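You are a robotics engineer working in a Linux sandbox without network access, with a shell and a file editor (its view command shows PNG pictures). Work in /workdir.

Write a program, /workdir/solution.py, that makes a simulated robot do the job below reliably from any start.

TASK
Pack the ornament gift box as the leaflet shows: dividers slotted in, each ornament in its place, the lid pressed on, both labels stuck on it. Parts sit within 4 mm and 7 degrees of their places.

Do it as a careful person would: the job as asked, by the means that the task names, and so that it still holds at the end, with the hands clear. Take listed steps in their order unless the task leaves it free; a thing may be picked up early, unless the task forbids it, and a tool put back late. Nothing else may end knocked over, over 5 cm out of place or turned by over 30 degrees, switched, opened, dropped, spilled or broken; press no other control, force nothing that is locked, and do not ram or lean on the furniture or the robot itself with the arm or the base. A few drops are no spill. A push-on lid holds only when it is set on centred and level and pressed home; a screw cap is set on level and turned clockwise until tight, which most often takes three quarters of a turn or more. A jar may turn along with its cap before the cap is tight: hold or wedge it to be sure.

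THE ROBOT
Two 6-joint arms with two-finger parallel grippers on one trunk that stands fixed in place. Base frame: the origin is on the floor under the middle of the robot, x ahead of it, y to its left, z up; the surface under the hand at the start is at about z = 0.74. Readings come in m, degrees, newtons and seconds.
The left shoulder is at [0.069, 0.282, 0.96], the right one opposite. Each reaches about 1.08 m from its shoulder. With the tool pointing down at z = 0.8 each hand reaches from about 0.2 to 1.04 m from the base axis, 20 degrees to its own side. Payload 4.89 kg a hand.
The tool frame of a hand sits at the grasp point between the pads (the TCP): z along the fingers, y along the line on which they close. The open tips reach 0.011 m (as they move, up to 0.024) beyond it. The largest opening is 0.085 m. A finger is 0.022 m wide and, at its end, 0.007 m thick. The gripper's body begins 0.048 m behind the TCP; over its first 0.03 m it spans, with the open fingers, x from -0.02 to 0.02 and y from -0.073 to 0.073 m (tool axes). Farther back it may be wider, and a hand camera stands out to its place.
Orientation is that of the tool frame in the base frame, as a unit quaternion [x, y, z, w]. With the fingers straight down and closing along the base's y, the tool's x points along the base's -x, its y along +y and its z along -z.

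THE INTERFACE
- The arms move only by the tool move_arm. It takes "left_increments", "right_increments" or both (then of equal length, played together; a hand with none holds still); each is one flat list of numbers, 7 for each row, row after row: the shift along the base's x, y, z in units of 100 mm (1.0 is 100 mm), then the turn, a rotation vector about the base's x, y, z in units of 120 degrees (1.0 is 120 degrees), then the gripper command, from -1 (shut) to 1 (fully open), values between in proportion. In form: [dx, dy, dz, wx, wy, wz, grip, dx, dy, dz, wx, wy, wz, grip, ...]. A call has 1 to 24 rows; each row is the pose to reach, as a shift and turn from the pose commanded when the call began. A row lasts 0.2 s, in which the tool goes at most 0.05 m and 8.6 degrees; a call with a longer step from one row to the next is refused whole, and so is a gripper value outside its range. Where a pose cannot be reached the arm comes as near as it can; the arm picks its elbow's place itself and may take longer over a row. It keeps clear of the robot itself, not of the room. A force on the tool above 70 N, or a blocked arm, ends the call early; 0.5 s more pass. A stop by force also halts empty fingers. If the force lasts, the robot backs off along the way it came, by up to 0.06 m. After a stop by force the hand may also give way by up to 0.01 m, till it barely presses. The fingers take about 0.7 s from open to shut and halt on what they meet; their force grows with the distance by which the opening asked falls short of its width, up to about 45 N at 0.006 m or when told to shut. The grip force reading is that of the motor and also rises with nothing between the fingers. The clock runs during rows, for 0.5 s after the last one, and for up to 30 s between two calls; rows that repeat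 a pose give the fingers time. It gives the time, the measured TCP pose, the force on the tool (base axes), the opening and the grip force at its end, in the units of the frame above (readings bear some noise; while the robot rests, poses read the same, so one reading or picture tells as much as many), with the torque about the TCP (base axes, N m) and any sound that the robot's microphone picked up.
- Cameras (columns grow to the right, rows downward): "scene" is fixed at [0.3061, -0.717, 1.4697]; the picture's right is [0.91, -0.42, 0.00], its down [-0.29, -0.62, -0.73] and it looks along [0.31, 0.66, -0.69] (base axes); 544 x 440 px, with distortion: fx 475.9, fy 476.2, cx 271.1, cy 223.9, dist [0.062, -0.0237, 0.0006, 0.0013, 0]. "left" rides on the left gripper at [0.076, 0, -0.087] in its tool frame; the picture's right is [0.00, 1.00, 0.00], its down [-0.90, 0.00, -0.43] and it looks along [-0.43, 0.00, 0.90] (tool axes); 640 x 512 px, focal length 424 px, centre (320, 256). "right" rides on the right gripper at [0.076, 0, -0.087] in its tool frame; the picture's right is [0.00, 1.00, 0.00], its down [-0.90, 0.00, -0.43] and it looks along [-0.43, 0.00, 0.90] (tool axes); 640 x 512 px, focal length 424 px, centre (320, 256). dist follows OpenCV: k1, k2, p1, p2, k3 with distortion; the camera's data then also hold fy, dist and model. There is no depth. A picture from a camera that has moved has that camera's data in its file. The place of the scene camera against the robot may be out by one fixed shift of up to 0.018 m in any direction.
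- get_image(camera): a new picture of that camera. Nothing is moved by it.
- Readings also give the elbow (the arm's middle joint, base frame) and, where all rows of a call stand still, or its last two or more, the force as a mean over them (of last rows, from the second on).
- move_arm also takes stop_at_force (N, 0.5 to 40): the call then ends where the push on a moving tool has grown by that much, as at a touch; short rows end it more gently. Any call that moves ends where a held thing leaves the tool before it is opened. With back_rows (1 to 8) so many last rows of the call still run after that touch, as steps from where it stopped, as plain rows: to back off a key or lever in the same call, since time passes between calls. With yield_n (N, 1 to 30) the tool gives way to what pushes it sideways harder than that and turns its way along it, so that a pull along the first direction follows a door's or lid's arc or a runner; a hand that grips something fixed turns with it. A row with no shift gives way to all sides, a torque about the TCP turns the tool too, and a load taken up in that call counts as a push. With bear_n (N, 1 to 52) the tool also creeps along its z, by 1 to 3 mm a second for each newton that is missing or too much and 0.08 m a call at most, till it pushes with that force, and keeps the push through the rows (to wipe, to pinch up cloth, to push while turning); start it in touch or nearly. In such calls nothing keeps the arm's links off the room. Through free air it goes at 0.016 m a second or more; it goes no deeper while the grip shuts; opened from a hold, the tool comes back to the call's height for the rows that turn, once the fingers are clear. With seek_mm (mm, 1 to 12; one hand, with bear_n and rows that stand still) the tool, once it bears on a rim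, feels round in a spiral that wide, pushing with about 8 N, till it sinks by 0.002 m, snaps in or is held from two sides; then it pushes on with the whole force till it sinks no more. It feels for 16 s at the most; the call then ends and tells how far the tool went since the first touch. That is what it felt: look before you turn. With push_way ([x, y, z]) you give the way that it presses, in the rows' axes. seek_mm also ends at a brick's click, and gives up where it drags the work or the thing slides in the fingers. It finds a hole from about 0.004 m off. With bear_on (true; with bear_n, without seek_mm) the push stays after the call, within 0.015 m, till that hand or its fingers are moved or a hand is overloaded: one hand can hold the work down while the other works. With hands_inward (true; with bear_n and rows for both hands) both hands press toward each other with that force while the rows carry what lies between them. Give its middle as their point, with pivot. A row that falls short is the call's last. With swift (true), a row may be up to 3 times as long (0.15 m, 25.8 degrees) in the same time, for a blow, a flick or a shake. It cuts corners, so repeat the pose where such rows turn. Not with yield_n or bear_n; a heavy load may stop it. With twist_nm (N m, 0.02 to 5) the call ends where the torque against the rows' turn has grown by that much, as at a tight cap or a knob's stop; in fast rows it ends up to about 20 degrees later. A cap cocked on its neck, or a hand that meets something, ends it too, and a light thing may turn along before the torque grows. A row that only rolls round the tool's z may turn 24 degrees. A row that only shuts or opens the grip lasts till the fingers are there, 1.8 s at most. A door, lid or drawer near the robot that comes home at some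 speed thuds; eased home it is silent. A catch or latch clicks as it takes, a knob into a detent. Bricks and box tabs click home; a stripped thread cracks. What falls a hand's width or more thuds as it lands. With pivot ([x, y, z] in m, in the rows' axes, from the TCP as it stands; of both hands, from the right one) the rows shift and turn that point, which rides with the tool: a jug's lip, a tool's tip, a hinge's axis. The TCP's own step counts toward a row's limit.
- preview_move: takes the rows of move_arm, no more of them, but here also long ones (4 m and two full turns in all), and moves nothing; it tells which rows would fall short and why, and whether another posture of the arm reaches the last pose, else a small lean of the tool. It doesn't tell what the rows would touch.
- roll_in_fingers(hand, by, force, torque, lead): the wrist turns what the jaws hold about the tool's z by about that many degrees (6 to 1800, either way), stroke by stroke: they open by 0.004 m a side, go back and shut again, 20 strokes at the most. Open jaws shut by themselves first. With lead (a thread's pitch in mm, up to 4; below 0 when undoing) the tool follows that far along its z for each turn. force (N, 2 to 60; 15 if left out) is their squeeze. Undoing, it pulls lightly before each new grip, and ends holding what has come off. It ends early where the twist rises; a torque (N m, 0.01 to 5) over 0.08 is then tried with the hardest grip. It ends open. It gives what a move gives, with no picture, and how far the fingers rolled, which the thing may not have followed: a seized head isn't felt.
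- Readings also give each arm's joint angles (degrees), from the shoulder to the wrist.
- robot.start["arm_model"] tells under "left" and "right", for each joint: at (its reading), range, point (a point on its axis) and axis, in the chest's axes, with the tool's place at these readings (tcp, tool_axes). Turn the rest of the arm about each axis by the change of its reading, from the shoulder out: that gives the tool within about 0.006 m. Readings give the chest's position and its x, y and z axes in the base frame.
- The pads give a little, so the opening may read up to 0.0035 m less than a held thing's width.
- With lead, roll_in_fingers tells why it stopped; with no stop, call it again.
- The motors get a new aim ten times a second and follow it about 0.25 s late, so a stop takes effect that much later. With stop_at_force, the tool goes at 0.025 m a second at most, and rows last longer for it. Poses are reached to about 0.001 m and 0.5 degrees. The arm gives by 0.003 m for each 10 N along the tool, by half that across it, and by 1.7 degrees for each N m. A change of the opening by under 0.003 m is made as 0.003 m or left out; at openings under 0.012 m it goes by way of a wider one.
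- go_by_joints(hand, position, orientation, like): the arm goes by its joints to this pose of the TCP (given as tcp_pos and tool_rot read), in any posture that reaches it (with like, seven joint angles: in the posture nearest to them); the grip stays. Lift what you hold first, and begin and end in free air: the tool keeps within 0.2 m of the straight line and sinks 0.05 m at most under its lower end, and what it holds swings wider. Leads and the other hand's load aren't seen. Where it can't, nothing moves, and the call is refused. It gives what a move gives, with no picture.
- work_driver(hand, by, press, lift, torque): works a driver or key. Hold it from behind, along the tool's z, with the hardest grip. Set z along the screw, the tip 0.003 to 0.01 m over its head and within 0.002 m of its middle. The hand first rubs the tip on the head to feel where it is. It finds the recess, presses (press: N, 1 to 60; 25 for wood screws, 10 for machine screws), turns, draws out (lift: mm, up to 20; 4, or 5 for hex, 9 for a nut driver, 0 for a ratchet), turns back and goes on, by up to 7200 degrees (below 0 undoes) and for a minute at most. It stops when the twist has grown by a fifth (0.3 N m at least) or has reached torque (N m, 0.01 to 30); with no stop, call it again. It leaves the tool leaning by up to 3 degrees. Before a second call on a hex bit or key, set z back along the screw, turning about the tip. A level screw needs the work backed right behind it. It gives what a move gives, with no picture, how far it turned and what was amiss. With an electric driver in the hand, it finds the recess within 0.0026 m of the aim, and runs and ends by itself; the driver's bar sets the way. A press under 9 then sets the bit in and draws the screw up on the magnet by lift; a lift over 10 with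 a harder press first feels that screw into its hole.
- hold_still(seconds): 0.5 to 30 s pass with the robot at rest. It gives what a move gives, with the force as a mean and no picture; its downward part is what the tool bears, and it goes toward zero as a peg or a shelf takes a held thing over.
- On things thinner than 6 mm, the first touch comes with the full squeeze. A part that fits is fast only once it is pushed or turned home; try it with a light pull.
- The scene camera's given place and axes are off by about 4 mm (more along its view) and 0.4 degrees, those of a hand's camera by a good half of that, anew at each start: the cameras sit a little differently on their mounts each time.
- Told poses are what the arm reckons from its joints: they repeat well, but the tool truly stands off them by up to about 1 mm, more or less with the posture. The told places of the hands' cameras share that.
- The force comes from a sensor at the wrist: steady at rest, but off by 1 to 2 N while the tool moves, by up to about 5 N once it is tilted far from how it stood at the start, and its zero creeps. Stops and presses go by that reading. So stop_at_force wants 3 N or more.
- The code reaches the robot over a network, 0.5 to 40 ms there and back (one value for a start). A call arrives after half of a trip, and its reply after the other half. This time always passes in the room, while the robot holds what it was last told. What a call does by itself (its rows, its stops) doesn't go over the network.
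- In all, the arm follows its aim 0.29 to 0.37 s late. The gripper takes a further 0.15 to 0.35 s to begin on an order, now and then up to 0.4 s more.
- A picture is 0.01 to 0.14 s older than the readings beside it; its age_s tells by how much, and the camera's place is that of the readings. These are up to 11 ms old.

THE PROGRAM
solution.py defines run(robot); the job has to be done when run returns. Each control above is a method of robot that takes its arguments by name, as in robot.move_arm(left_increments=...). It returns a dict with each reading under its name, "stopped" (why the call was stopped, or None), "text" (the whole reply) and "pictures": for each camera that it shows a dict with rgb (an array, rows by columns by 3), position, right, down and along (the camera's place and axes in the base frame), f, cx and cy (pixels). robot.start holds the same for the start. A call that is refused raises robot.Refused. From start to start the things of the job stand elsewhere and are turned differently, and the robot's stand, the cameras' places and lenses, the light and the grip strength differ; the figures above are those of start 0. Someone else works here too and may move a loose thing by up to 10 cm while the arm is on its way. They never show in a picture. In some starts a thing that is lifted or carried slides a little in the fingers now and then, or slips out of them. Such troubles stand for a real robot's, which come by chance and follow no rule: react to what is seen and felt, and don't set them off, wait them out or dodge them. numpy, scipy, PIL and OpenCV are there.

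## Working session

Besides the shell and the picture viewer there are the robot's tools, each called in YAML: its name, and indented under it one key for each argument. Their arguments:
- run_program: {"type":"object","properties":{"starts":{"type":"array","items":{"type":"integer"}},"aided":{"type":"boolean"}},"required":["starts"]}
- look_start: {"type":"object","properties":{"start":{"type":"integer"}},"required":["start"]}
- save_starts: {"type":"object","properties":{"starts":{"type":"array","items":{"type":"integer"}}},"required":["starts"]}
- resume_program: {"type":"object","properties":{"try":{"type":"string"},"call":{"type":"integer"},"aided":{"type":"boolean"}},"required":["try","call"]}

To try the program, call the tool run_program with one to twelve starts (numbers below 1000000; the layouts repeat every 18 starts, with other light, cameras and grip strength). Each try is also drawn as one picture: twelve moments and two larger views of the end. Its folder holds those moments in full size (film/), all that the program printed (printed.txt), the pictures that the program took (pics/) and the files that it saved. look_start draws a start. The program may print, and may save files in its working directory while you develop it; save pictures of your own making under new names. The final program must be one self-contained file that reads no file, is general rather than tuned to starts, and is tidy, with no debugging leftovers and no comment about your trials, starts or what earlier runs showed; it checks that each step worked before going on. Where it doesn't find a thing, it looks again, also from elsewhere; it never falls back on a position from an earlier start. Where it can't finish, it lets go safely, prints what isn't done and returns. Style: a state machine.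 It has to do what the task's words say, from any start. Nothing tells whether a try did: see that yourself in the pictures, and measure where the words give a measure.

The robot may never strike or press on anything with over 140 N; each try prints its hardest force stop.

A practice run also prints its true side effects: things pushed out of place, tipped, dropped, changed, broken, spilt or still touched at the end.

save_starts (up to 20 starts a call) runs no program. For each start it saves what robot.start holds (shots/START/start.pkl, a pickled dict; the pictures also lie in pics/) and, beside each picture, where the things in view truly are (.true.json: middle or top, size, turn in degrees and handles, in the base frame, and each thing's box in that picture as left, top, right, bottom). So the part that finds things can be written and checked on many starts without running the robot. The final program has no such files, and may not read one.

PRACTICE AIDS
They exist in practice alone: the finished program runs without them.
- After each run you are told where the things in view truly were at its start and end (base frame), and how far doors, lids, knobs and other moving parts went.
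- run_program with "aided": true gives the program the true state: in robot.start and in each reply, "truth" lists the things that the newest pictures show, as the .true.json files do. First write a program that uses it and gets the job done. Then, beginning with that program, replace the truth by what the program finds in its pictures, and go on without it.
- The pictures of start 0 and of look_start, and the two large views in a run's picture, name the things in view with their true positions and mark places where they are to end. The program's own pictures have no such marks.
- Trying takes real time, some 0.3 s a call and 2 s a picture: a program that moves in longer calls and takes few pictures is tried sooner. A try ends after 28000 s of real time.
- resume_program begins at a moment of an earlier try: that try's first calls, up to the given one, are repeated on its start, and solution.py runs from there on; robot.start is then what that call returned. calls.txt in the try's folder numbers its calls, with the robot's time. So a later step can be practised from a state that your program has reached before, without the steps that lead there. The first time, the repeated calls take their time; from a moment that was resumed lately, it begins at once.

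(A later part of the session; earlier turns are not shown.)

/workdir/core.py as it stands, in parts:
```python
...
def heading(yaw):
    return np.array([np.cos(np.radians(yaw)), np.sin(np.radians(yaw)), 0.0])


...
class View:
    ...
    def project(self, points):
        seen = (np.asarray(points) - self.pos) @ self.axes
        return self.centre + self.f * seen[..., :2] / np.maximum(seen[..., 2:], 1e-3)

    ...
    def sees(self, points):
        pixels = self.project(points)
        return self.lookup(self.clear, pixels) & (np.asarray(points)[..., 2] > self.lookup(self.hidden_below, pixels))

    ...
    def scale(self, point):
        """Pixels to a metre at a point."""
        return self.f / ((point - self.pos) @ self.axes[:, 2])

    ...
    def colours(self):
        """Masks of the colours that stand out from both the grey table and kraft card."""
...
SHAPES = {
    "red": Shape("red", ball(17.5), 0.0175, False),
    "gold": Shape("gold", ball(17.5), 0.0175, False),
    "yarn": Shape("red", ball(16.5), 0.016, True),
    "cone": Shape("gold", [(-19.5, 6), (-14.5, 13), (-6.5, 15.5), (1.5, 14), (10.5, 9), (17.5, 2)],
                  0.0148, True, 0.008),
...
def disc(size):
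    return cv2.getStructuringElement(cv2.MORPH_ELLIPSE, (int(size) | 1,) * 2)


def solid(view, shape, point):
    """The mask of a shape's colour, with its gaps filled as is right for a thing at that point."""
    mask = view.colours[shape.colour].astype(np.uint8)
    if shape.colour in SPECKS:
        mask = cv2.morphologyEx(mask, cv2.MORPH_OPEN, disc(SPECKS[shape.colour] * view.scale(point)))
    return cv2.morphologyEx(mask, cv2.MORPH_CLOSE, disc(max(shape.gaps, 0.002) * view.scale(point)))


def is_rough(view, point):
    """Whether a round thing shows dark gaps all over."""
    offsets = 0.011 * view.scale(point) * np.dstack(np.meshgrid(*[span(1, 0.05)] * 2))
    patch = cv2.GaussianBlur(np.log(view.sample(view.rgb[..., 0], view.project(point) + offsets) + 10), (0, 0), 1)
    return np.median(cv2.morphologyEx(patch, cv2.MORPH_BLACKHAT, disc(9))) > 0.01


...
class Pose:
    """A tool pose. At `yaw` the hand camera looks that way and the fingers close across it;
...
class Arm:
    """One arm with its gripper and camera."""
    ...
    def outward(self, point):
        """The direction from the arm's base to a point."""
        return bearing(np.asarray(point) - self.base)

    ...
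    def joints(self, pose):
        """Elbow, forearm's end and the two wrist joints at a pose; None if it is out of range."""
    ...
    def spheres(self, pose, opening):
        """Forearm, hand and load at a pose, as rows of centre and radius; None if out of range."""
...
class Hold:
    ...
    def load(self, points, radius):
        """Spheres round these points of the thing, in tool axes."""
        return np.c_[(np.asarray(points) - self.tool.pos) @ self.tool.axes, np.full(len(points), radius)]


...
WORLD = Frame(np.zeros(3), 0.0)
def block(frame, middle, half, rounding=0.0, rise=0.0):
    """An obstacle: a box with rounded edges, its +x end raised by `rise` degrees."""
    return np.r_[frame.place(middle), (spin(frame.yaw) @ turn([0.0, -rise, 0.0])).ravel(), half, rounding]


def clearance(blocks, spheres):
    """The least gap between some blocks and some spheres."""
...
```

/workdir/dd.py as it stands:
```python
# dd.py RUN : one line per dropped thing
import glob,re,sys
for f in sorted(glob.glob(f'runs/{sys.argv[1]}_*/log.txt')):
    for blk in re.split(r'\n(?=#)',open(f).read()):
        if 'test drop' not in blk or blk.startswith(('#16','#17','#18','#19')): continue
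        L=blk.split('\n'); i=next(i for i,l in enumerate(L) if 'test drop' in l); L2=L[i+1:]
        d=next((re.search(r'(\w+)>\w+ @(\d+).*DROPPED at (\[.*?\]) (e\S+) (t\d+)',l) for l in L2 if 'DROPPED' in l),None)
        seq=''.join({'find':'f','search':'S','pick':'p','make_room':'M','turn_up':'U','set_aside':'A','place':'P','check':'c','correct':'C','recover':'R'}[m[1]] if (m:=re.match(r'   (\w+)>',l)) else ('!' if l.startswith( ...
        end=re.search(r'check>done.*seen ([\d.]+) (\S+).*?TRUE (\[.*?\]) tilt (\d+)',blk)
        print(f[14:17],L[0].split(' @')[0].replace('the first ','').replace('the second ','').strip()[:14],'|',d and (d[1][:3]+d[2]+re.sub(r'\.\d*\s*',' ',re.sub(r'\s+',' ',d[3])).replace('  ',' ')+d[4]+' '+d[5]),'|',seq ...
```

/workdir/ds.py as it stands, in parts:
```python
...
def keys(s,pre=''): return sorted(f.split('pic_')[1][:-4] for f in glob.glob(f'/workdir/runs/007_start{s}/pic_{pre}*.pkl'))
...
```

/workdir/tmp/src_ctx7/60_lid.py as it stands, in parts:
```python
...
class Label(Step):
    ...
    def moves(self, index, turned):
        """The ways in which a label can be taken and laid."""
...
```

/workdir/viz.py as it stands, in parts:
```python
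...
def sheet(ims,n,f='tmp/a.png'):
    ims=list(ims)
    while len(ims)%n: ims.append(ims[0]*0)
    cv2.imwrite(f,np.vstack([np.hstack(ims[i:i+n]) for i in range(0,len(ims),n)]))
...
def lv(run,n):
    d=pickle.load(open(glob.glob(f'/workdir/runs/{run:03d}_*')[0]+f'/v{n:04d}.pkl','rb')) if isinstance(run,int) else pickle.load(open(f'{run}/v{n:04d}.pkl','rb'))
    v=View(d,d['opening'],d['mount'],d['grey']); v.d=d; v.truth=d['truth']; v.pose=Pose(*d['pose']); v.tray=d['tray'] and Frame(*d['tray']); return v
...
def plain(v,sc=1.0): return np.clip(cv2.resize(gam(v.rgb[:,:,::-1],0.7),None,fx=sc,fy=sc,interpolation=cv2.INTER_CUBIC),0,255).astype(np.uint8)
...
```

```bash
cd /workdir; python3 dd.py 110; python3 t_p6.py 110 cone; for f in runs/110_*/log.txt; do echo $f $(awk '/^#14 /,0' $f | grep -E "^#|DROPPED|turn_up>|set_aside>" | sed -E 's/^(#[0-9]+).*/\1/; s/.*turn_up>.*/U/; s/.*set_aside>.*/A/; s/.* (t[0-9]+)$/\1/'); done
```

```text
139 #4 pine cone | fin163[248 -47 -24 ]e3.4 t90 | RcfpPcCc | ('done', '0.7', '90')
139 #5 pine cone | fin224[272 -27 -21 ]e7.0 t0 | RcffpPcfSfSfSf | FAIL
139 #14 berry spri | fin357[149 74 -29 ]e5.9 t71 | RcfUfUpAfUfUfUfUf | FAIL
139 #15 berry spri | None |  | FAIL
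140 #4 pine cone | fin191[ 124 -176 -25 ]e3.4 t49 | RcfpPcCcCcCc | ('done', '0.4', '51')
140 #5 pine cone | fin269[ 278 -262 -24 ]e3.2 t90 | RcfpPcCcCc | ('done', '1.3', '90')
140 #14 berry spri | fin339[ 70 -252 -29 ]e5.0 t71 | RcfUfUfUpfU!RcfU!RcfU!Rcf | FAIL
140 #15 berry spri | fin550[ 42 -213 -29 ]e2.7 t109 | Rcf | FAIL
141 #4 pine cone | fin173[ 51 -186 -28 ]e1.0 t90 | RcfpPcCcCc | ('done', '0.2', '90')
141 #5 pine cone | None | RcffSfSfSf | FAIL
141 #14 berry spri | fin354[ 398 -132 -29 ]e5.2 t71 | Rcf!Rcf!Rcf!Rcf!Rcf! | FAIL
141 #15 berry spri | None |  | FAIL
142 #4 pine cone | fin183[-163 -222 -26 ]e5.5 t123 | RcfpPc | ('done', '8.7', '119')
142 #5 pine cone | fin236[-195 -297 -26 ]e3.9 t121 | RcfpPcfpMfpMfpMfpMfp!Rcfp!Rcfp | FAIL
142 #14 berry spri | fin403[-253 -50 -29 ]e4.7 t109 | RcfUfUfUfUfUfUf | FAIL
142 #15 berry spri | fin553[-159 38 -30 ]e3.2 t180 | RcfUpAf | FAIL
143 #4 pine cone | fin163[ -91 -172 -24 ]e3.6 t90 | RcfpPcCcCc | ('done', '1.7', '90')
143 #5 pine cone | fin231[-103 -245 -24 ]e3.3 t90 | RcfpPcCc | ('done', '1.4', '90')
143 #14 berry spri | fin289[-211 -6 -30 ]e2.0 t0 | RcfpPcCc | ('done', '1.1', '0')
143 #15 berry spri | fin349[-233 -267 -26 ]e2.1 t0 | RcfpPcCcCc | ('done', '0.8', '0')
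144 #4 pine cone | fin179[235 -77 -30 ]e5.1 t121 | RcfpPcCc | ('done', '6.0', '119')
144 #5 pine cone | fin240[308 -32 -24 ]e3.3 t90 | RcfpPcCc | ('done', '0.7', '90')
144 #14 berry spri | fin299[ 74 198 -29 ]e4.1 t71 | RcfUfUfUfUfUfUf | FAIL
144 #15 berry spri | fin450[444 -44 -26 ]e3.8 t180 | RcfUfUf | FAIL
139:163 cone true [249. -47. -24.] y-59.0 t90 -> err [-0.4  0.6  1.1] y209 p-0 13s
139:211 cone true [ 84.  24. -25.] y168.0 t90 -> err [0.5 0.6 6.1] y82 p10 14s
139:224 cone true [273. -28. -21.] y136.0 t0 -> NONE 0
139:248 cone true [-79. -33. -21.] y12.0 t0 -> NONE 0
139:248 cone true [ 84.  25. -24.] y168.0 t90 -> err [1.  1.  6.1] y81 p12 10s
140:191 cone true [ 124. -177.  -25.] y-150.0 t49 -> err [-5.4 -0.2  2.1] y142 p-85 16s
140:258 cone true [ 85.  25. -22.] y-38.0 t51 -> err [ 0.9 -1.5  1.6] y106 p-48 15s
140:269 cone true [ 278. -263.  -24.] y179.0 t90 -> err [-0.1 -0.2  0.7] y89 p1 9s
141:173 cone true [  51. -186.  -28.] y-50.0 t90 -> err [-0.2 -0.8  0.9] y221 p4 14s
141:230 cone true [ 83.  25. -25.] y-127.0 t90 -> err [-1.  -0.5  5.5] y148 p7 12s
142:183 cone true [-164. -222.  -26.] y-7.0 t123 -> err [-2.6  3.   2.5] y153 p-38 12s
142:225 cone true [ 76.  19. -27.] y133.0 t119 -> err [ 4.9 -0.4 17.4] y365 p-52 14s
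142:236 cone true [-195. -297.  -26.] y5.0 t121 -> err [0.9 1.4 1.1] y49 p36 8s
142:264 cone true [-89. -20. -22.] y-2.0 t51 -> err [ 4.6 -4.   5.7] y315 p-45 7s
142:286 cone true [-79. -27. -25.] y37.0 t90 -> err [ 1.5 -0.2  2.1] y120 p7 3s
142:306 cone true [-75. -23. -24.] y27.0 t90 -> err [ 1.6 -7.4  5.6] y256 p-31 4s
142:326 cone true [-90. -33. -25.] y27.0 t90 -> err [1.2 0.1 1.5] y120 p11 4s
142:346 cone true [-84. -28. -24.] y33.0 t90 -> err [ 0.1 -0.   3.6] y122 p13 4s
143:163 cone true [ -91. -173.  -24.] y-21.0 t90 -> err [0.3 1.2 0.5] y249 p1 13s
143:220 cone true [ 83.  24. -25.] y-103.0 t90 -> err [4.1 1.3 0.4] y221 p-173 15s
143:231 cone true [-103. -246.  -24.] y144.0 t90 -> err [0.2 0.5 0.5] y56 p-2 12s
144:179 cone true [235. -78. -30.] y-147.0 t121 -> err [0.6 1.4 0.1] y19 p39 14s
144:227 cone true [ 76.  23. -27.] y139.0 t119 -> err [-0.1  0.   9. ] y271 p-52 16s
144:240 cone true [309. -32. -24.] y134.0 t90 -> err [-1.2 -0.1  0.5] y45 p-5 10s
runs/110_start139/log.txt #14 t71 U t71 U A t109 U t109 U t109 U t109 U t109 #15 U U U U U U
runs/110_start140/log.txt #14 t71 U t71 U t71 U t71 U t71 U t71 U t71 #15 U U U U U U t109
runs/110_start141/log.txt #14 t71 t71 t71 t71 t71 #15
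runs/110_start142/log.txt #14 t109 U t109 U t109 U t109 U t109 U t109 U t109 #15 U U U U U t180 U A t180
runs/110_start143/log.txt #14 t0 #15 t0
runs/110_start144/log.txt #14 t71 U t71 U t71 U t71 U t71 U t71 U t71 #15 U U U U t180 U t180 U t180
```

```bash
cd /workdir; grep -h "ASIDE" runs/110_start139/log.txt runs/110_start142/log.txt| head -4; awk '/^#5 /,/^#14 /' runs/110_start141/log.txt | head -9; cat > t_p7.py <<'E'
from viz import *
import os
ims=[]
for r,lo,hi in (('139',214,224),('141',219,234),('140',181,191),('142',173,183)):
    ns=[n for n in sorted(int(os.path.basename(f)[1:5]) for f in glob.glob(f'runs/110_start{r}/v*.pkl')) if lo<=n<=hi]; row=[]
    for n in ns:
        v=lv('runs/110_start'+r,n)
        xs=[x for x in v.truth if 'cone' in x['name'] and x['tilt']!=90]
        if not xs or not v.sees(np.array([xs[0]['centre']])).all(): continue
        c=np.array(xs[0]['centre']); px=v.project(c); h=.03*v.scale(c); M=np.array([[h/75,0,px[0]-h],[0,h/75,px[1]-h]])
        W=lambda im: cv2.warpAffine(im,M,(150,150),flags=cv2.WARP_INVERSE_MAP|cv2.INTER_CUBIC)
        m=(solid(v,SHAPES['cone'],c)*120+v.colours['gold']*120).astype(np.uint8)
        im=np.hstack([W(plain(v)),W(np.dstack([m]*3))]); cv2.putText(im,f"{r}:{n} t{xs[0]['tilt']} r{int(is_rough(v,c))}",(5,14),0,.5,(0,255,0),1); row.append(im)
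    ims+=(row+[np.zeros((150,300,3),np.uint8)]*5)[:5]
sheet(ims,5)
E
python3 t_p7.py
```

```text
   pick>set_aside @380 cpu 34 left lean 0 yaw 133 open 80 w 24.8 ASIDE
   pick>set_aside @562 cpu 1 left lean 0 yaw -76 open 44 w 25.6 ASIDE
#5 the second pine cone  @205 t=453
   find>pick @207 cpu 1
the second pine cone: test drop 0.46
   recover>check @230 cpu 5
   check>find @230 cpu 0 trayerr [-0.1  1.1  0.2]
   find>find @232 cpu 0
   find>search @232 cpu 0
   search>find @261 cpu 7
   find>search @261 cpu 0
```

View /workdir/tmp/a.png

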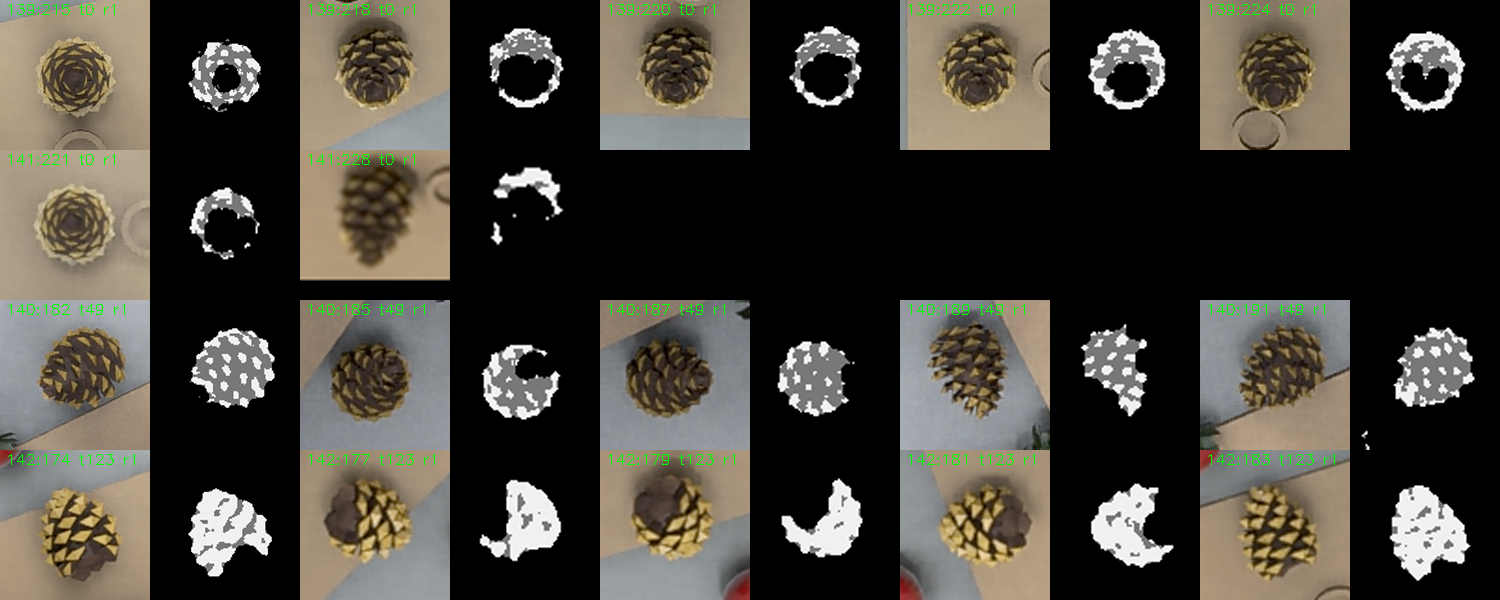

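```bash
cd /workdir && python3 - <<'E'
s=open('t_p7.py').read()
s=s.replace("m=(solid(v,SHAPES['cone'],c)*120+v.colours['gold']*120).astype(np.uint8)","""logs=np.log(v.smooth+4)-v.grey; warm,blue=logs[...,0]-logs[...,1],logs[...,2]-logs[...,1]; red=warm+.8*blue; light=logs.max(-1)
        yy,xx=np.mgrid[:512,:640]; d=np.hypot(xx-px[0],yy-px[1])/v.scale(c); ins=(d<.011)&~v.colours['gold']; out=(d>.022)&(d<.027)
        if len(row)<2: print(r,n,'core',*[np.percentile(a[ins],(15,50,85)).round(2) for a in(red,blue,light)],'out',*[np.percentile(a[out],(5,50,95)).round(2) for a in(red,light)])
        g=cv2.morphologyEx(v.colours['gold'].astype(np.uint8),cv2.MORPH_OPEN,disc(.0013*v.scale(c)))
        g2=g|((light<-.45)&(warm>.15)&(red<.4)&(np.abs(red)>.06)&(cv2.dilate(g,disc(.024*v.scale(c)))>0))
        m=(cv2.morphologyEx(g2,cv2.MORPH_CLOSE,disc(.008*v.scale(c)))*120+g2*120).astype(np.uint8)""").replace("('142',173,183))","('142',173,183),('139',239,250))")
open('t_p8.py','w').write(s)
E
python3 t_p8.py
```

```text
139 215 core [-0.1   0.03  0.15] [-0.49 -0.34 -0.18] [-1.04 -0.82 -0.48] out [-0.02  0.    0.01] [-0.09  0.32  0.39]
139 218 core [-0.08  0.04  0.13] [-0.46 -0.34 -0.22] [-1.28 -0.88 -0.46] out [-0.01  0.01  0.02] [-0.24  0.19  0.32]
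141 221 core [-0.11 -0.04  0.08] [-0.5  -0.42 -0.29] [-0.74 -0.46 -0.11] out [-0.02  0.    0.02] [0.26 0.35 0.45]
141 228 core [-0.09 -0.01  0.07] [-0.51 -0.43 -0.35] [-1.24 -0.92 -0.61] out [-0.06 -0.02  0.01] [-0.84  0.32  0.35]
140 182 core [-0.06  0.11  0.17] [-0.45 -0.23 -0.14] [-1.16 -0.94 -0.68] out [-0.01  0.    0.02] [-0.1   0.12  0.23]
140 185 core [-0.08  0.04  0.15] [-0.5  -0.36 -0.22] [-1.38 -1.14 -0.81] out [-0.02  0.    0.03] [-0.37 -0.04  0.04]
142 174 core [-0.11  0.02  0.14] [-0.57 -0.39 -0.19] [-1.32 -1.05 -0.69] out [-0.02 -0.    0.01] [-0.13  0.15  0.36]
142 177 core [-0.13 -0.05  0.17] [-0.54 -0.36 -0.2 ] [-1.13 -0.63  0.43] out [-0.02 -0.    0.01] [-0.17  0.1   0.26]
139 240 core [-0.11  0.02  0.15] [-0.49 -0.36 -0.19] [-1.04 -0.84 -0.49] out [-0.03  0.02  0.04] [-0.74 -0.46  0.46]
139 242 core [-0.07  0.03  0.14] [-0.45 -0.35 -0.24] [-1.48 -1.07 -0.58] out [-0.07 -0.02  0.03] [-1.22 -0.7  -0.15]
```

View /workdir/tmp/a.png

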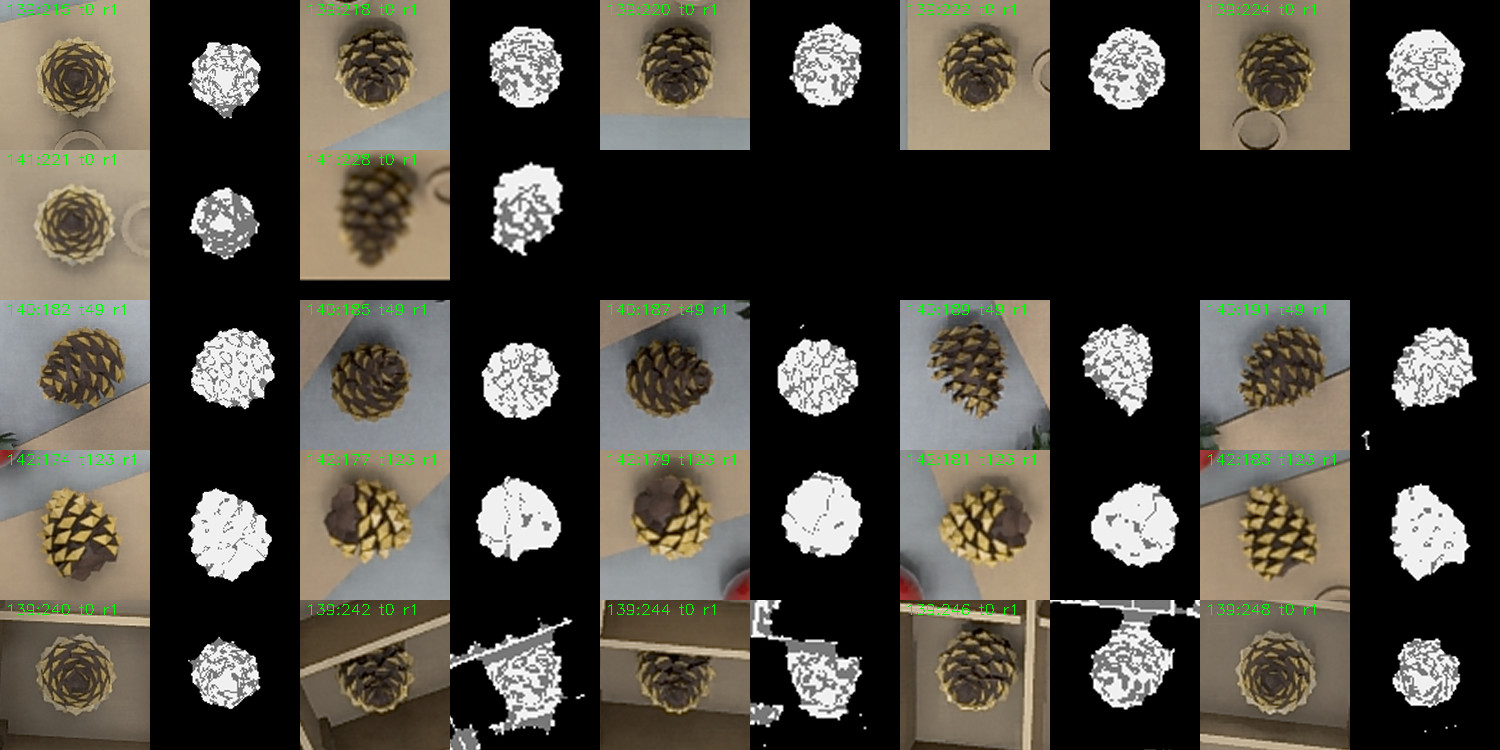

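```bash
cd /workdir && awk '/^#14 /,/^#15 /' runs/110_start141/log.txt | cut -c1-200 | head -12; awk '$1>=349 && $1<=362' runs/110_start141/moves.txt | cut -c1-130; grep -n "fell short" runs/10[5-9]*/log.txt runs/110*/log.txt | cut -d: -f1 | uniq -c; awk '$1>=524 && $1<=531' runs/108_start123/moves.txt | cut -c1-130; sed -n 350,356p runs/110_start141/calls.txt | cut -c1-300
```

```text
#14 the first berry sprig  @316 t=673
   find>pick @318 cpu 0
      heard 329 thud
the first berry sprig: test drop 0.62
   recover>check @343 cpu 2
   check>find @343 cpu 0 trayerr [-0.1  1.1  0.2]
   find>turn_up @354 cpu 6 DROPPED at [ 398.3 -132.7  -29. ] e5.2 t71
the first berry sprig: the right arm fell short
   recover>check @363 cpu 0
   check>find @363 cpu 0 trayerr [-0.1  1.1  0.2]
   find>turn_up @383 cpu 3 DROPPED at [ 415.  -129.5  -29. ] e2.6 t71
the first berry sprig: the right arm fell short
350 l t755 [225.5 265.2 966.1] F [-0.4  0.5  0.3] T [-90. -70.  10.] w 84.8 rows 17 stop None 
352 l t760 [214.2 215.2 957.5] F [0.  0.2 0.5] T [10.  0.  0.] w 84.8 rows 22 stop None 
353 l t761 [214.3 215.2 957.5] F [0.  0.3 0.6] T [-10. -10. -10.] w 84.8 rows 1 stop None 
355 l t767 [ 400.2  350.1 1080.2] F [ 0.1 -0.9  0.6] T [130. -10.  20.] w 84.8 rows 16 stop None 
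356 r t773 [239.2 263.  879.9] F [ 0.1 -1.2  0.3] T [140.   0. -20.] w 14.3 rows 22 stop None 
357 r t775 [239.6 263.3 824.1] F [ 0.  -0.6  0.4] T [ 60. -10. -20.] w 14.3 rows 5 stop None 
358 r t778 [239.6 263.4 784.1] F [-0.1 -0.5  0.4] T [ 50. -20. -20.] w 14.3 rows 11 stop 4 
359 r t781 [216.4 276.4 791.3] F [ 0.2 -0.8  0.1] T [100.  10. -30.] w 14.3 rows 14 stop 6 
360 r t782 [216.5 276.3 791.3] F [ 0.1 -0.5 -0.1] T [ 60.   0. -40.] w 14.3 rows 5 stop None 
361 r t783 [216.5 276.3 791.3] F [ 0.  -0.6 -0.1] T [ 70. -20. -30.] w 14.3 rows 2 stop None 
362 r t784 [216.5 276.3 791.3] F [ 0.3 -0.8 -0.1] T [ 90.  30. -40.] w 14.3 rows 7 stop None 
      3 runs/108_start123/log.txt
     12 runs/110_start141/log.txt
524 l t1015 [488.5 100.  777.3] F [-0.9  0.6  0.4] T [-100. -120.  -20.] w 34.8 rows 2 stop None 
525 l t1016 [488.5 100.  777.3] F [-0.6  0.5  0.4] T [-90. -80. -20.] w 34.8 rows 2 stop None 
526 l t1017 [475.6 100.  835.7] F [ 0.2 -0.1 -1.1] T [  0. -10. -20.] w 34.8 rows 6 stop None 
527 l t1022 [ 361.  -168.3  880. ] F [-0.8  1.2 -0.8] T [-180. -120. -110.] w 34.8 rows 22 stop None 
528 l t1024 [ 327.4 -244.9  845.3] F [-0.7  1.6 -0.4] T [-220. -100. -140.] w 34.8 rows 9 stop None 
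529 l t1026 [ 327.6 -244.8  845.5] F [-0.5  1.9 -0.5] T [-250.  -90. -180.] w 34.8 rows 2 stop None 
530 l t1026 [ 327.6 -244.8  845.5] F [-0.7  1.9 -0.6] T [-240. -120. -170.] w 34.8 rows 6 stop None 
531 l t1028 [ 295.3 -231.2  880.6] F [-0.4  1.2 -0.8] T [-190.  -90. -140.] w 34.8 rows 5 stop None 
350 754.9 s move_arm
351 754.9 s get_image
352 760.0 s move_arm
353 761.0 s move_arm
354 761.0 s get_image
355 767.2 s move_arm
356 773.3 s move_arm
```

```bash
cd /workdir && cat > t_p9.py <<'E'
from viz import *
import multiprocessing as mp
def mk(side):
    a=Arm.__new__(Arm); a.side=side; a.base=np.array([.06,.42*side,.96]); a.load=None; return a
A={'l':mk(1.),'r':mk(-1.)}
chest=block(WORLD,(0,0,.93),(.12,.3,.12))[None]
def one(r):
    hand={int(l.split()[0]):l.split()[1] for l in open(r+'/moves.txt') if l[0].isdigit()}; out=[]
    for f in glob.glob(r+'/v*.pkl'):
        d=pickle.load(open(f,'rb')); n=int(f[-8:-4]); h=hand.get(n-1)
        if not h: continue
        s=A[h].spheres(Pose(*d['pose']),.08)
        if s is not None: out.append((round(clearance(chest,s)*1000),r[5:],n,h,d['tag'],(s[4:7,:3]*1000).round().astype(int).tolist()))
    return out
R=sorted(sum(mp.Pool(8).map(one,glob.glob('runs/10[5789]_*')+glob.glob('runs/110_*')),[]))
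for r in R[:8]: print(r)
print(len(R),[r for r in R if r[1].startswith('105')][:2])
E
python3 t_p9.py
```

```text
(-93, '105_start111', 294, 'l', ('the second red bauble', 'pick'), [[201, 246, 927], [97, 162, 927], [155, 91, 968]])
(-83, '107_start119', 254, 'r', ('the first gold bauble', 'pick'), [[203, -272, 982], [107, -178, 982], [176, -107, 996]])
(-62, '107_start120', 254, 'l', ('the first gold bauble', 'pick'), [[240, 145, 941], [128, 72, 941], [175, 0, 993]])
(-58, '108_start129', 396, 'l', ('the second red bauble', 'find'), [[241, 171, 980], [132, 92, 980], [189, 14, 1005]])
(-56, '108_start129', 340, 'l', ('the first red bauble', 'find'), [[242, 172, 979], [134, 93, 979], [191, 15, 1005]])
(-49, '108_start129', 345, 'l', ('the first red bauble', 'pick'), [[254, 121, 998], [141, 48, 998], [196, -36, 1001]])
(-40, '108_start124', 343, 'l', ('the first red bauble', 'find'), [[262, 105, 982], [150, 33, 982], [202, -48, 1008]])
(-31, '109_start137', 368, 'r', ('the first red bauble', 'find'), [[244, -255, 1068], [155, -155, 1068], [227, -90, 1091]])
4899 [(-93, '105_start111', 294, 'l', ('the second red bauble', 'pick'), [[201, 246, 927], [97, 162, 927], [155, 91, 968]]), (-24, '105_start110', 321, 'l', ('the second red bauble', 'find'), [[250, 265, 980], [166, 161, 980], [241, 100, 1004]])]
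```

```bash
cd /workdir && python3 - <<'E'
import pickle,glob
d=pickle.load(open(sorted(glob.glob('shots/*/start.pkl'))[0],'rb'))
m=d['arm_model']['right']; print(type(m), m.keys() if isinstance(m,dict) else '')
for s in('left','right'): print([(j['at'],j['range']) for j in d['arm_model'][s]['joints']])
E
python3 - <<'E'
s=open('/workdir/t_p9.py').read()
s=s.replace("round(clearance(chest,s)*1000)","round(A[h].side*A[h].outward(s[4,:3]))")
open('/workdir/t_p10.py','w').write(s)
E
python3 t_p10.py | cut -c1-170; grep -A12 "^535\|^531" runs/108_start123/moves.txt | head -8| cut -c1-110; awk '$1>=384 && $1<=392' runs/110_start141/moves.txt | cut -c1-110
```

```text
<class 'dict'> dict_keys(['at', 'range', 'point', 'axis', 'slides', 'tcp', 'tool_axes'])
(-66, '108_start124', 386, 'r', ('the first red bauble', 'pick'), [[334, 188, 1026], [212, 243, 1026], [252, 333, 1013]])
(-64, '105_start111', 469, 'l', ('the price label', 'pick'), [[361, -203, 990], [240, -261, 990], [284, -351, 989]])
(-64, '105_start111', 516, 'l', ('the caution label', 'pick'), [[388, -258, 990], [268, -316, 990], [311, -406, 990]])
(-63, '105_start111', 474, 'l', ('the price label', 'pick'), [[375, -192, 1016], [256, -254, 1016], [302, -342, 1018]])
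(-63, '105_start111', 521, 'l', ('the caution label', 'pick'), [[403, -248, 1016], [284, -309, 1016], [330, -398, 1019]])
(-62, '105_start108', 512, 'l', ('the caution label', 'pick'), [[360, -146, 975], [241, -209, 975], [288, -296, 989]])
(-61, '105_start108', 468, 'l', ('the price label', 'pick'), [[336, -84, 972], [218, -148, 972], [266, -234, 989]])
(-61, '108_start129', 401, 'r', ('the second red bauble', 'pick'), [[341, 97, 1041], [224, 161, 1041], [268, 242, 1001]])
4899 [(-64, '105_start111', 469, 'l', ('the price label', 'pick'), [[361, -203, 990], [240, -261, 990], [284, -351, 989]]), (-64, '105_start111', 516, 'l', ('the caution 
531 l t1028 [ 295.3 -231.2  880.6] F [-0.4  1.2 -0.8] T [-190.  -90. -140.] w 34.8 rows 5 stop None 
-- the first red bauble place
-- the first red bauble set_aside
532 l t1029 [ 328.6 -245.3  846.5] F [-1.2  1.6 -0.5] T [-220. -160. -110.] w 34.8 rows 5 stop None 
533 l t1030 [ 328.4 -245.3  846.4] F [-1.2  1.5 -0.5] T [-220. -150. -120.] w 34.8 rows 2 stop None 
534 l t1031 [ 328.2 -245.4  845.4] F [-0.4  1.6 -0.5] T [-220.  -70. -160.] w 34.8 rows 6 stop None 
535 l t1032 [ 329.5 -245.6  879.4] F [-0.9  1.9 -0.7] T [-250. -150. -170.] w 34.8 rows 8 stop None 
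536 l t1033 [ 329.5 -245.7  879.3] F [-0.9  2.  -0.8] T [-260. -150. -180.] w 34.8 rows 2 stop None 
384 l t839 [ 399.6  349.6 1080. ] F [ 0.  -0.6  0.4] T [100. -10.  10.] w 84.8 rows 20 stop None 
385 r t844 [222.8 255.2 882.2] F [ 0.  -0.5  0.2] T [ 90. -10. -30.] w 14.3 rows 22 stop None 
386 r t845 [224.  255.  882.4] F [-0.2 -0.6  0. ] T [ 70. -30. -20.] w 14.3 rows 4 stop None 
387 r t846 [224.  255.  882.3] F [-0.2 -0.9  0.1] T [120. -40. -30.] w 14.3 rows 2 stop None 
388 r t847 [224.  255.  882.4] F [-0.2 -0.8  0.2] T [110. -30. -10.] w 14.3 rows 7 stop None 
389 r t852 [ 399.8 -460.7 1079.9] F [-0.1 -0.1  0.2] T [ 10.   0. -20.] w 14.3 rows 22 stop None 
390 r t853 [ 399.8 -460.9 1079.9] F [-0.1  0.   0.1] T [  0. -20. -10.] w 14.3 rows 1 stop None 
391 l t856 [218.2 285.  866.2] F [-0.2  0.3  0.5] T [-30. -50.  40.] w 84.8 rows 11 stop None Traceback (most recent call last):
  File "<stdin>", line 4, in <module>
KeyError: 'joints'
```

```bash
cd /workdir && python3 - <<'E'
import pickle,glob
from core import *
d=pickle.load(open(sorted(glob.glob('shots/*/start.pkl'))[0],'rb'))
class R: start=d
for s in('left','right'):
    print(d['arm_model'][s]['at'],d['arm_model'][s]['range']); a=Arm(R,s); print(a.outward(a.joints(a.pose)[1]))
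a=Arm(R,'right')
for p in((.2165,.2763,.7913),(.224,.255,.882),(.2396,.2634,.784),(.2392,.263,.88)):
  for l in (0,20): 
    j=a.joints(Pose(np.array(p),150.,l*heading(a.outward(p)))); print(p,l,a.outward(j[1]).__round__(1),(j[2]*1000).round(),(j[3]*1000).round())
E
```

```text
[-3.5, -4.04, 0.0, 110.47, 106.45, 90.0, -3.55] [[-170.0, 170.0], [-95.0, 112.0], [0.0, 0.0], [2.0, 164.0], [-66.0, 273.0], [-170.0, 170.0], [-175.0, 175.0]]
3.4488723183367997
[18.04, 9.73, 0.0, 91.64, 101.44, 89.98, 18.08] [[-170.0, 170.0], [-95.0, 112.0], [0.0, 0.0], [2.0, 164.0], [-66.0, 273.0], [-170.0, 170.0], [-175.0, 175.0]]
18.04224422990567
(0.2165, 0.2763, 0.7913) 0 66.5 [ 177.  185. 1033.] [ 216.  276. 1033.]
(0.2165, 0.2763, 0.7913) 20 65.1 [159. 110. 985.] [ 198.  196. 1019.]
(0.224, 0.255, 0.882) 0 65.2 [ 182.  164. 1124.] [ 224.  255. 1124.]
(0.224, 0.255, 0.882) 20 63.7 [ 163.   90. 1076.] [ 204.  175. 1109.]
(0.2396, 0.2634, 0.784) 0 64.3 [ 196.  173. 1026.] [ 240.  263. 1026.]
(0.2396, 0.2634, 0.784) 20 62.9 [176.  99. 978.] [ 219.  183. 1011.]
(0.2392, 0.263, 0.88) 0 64.4 [ 196.  173. 1122.] [ 239.  263. 1122.]
(0.2392, 0.263, 0.88) 20 62.9 [ 175.   99. 1074.] [ 218.  183. 1107.]
```

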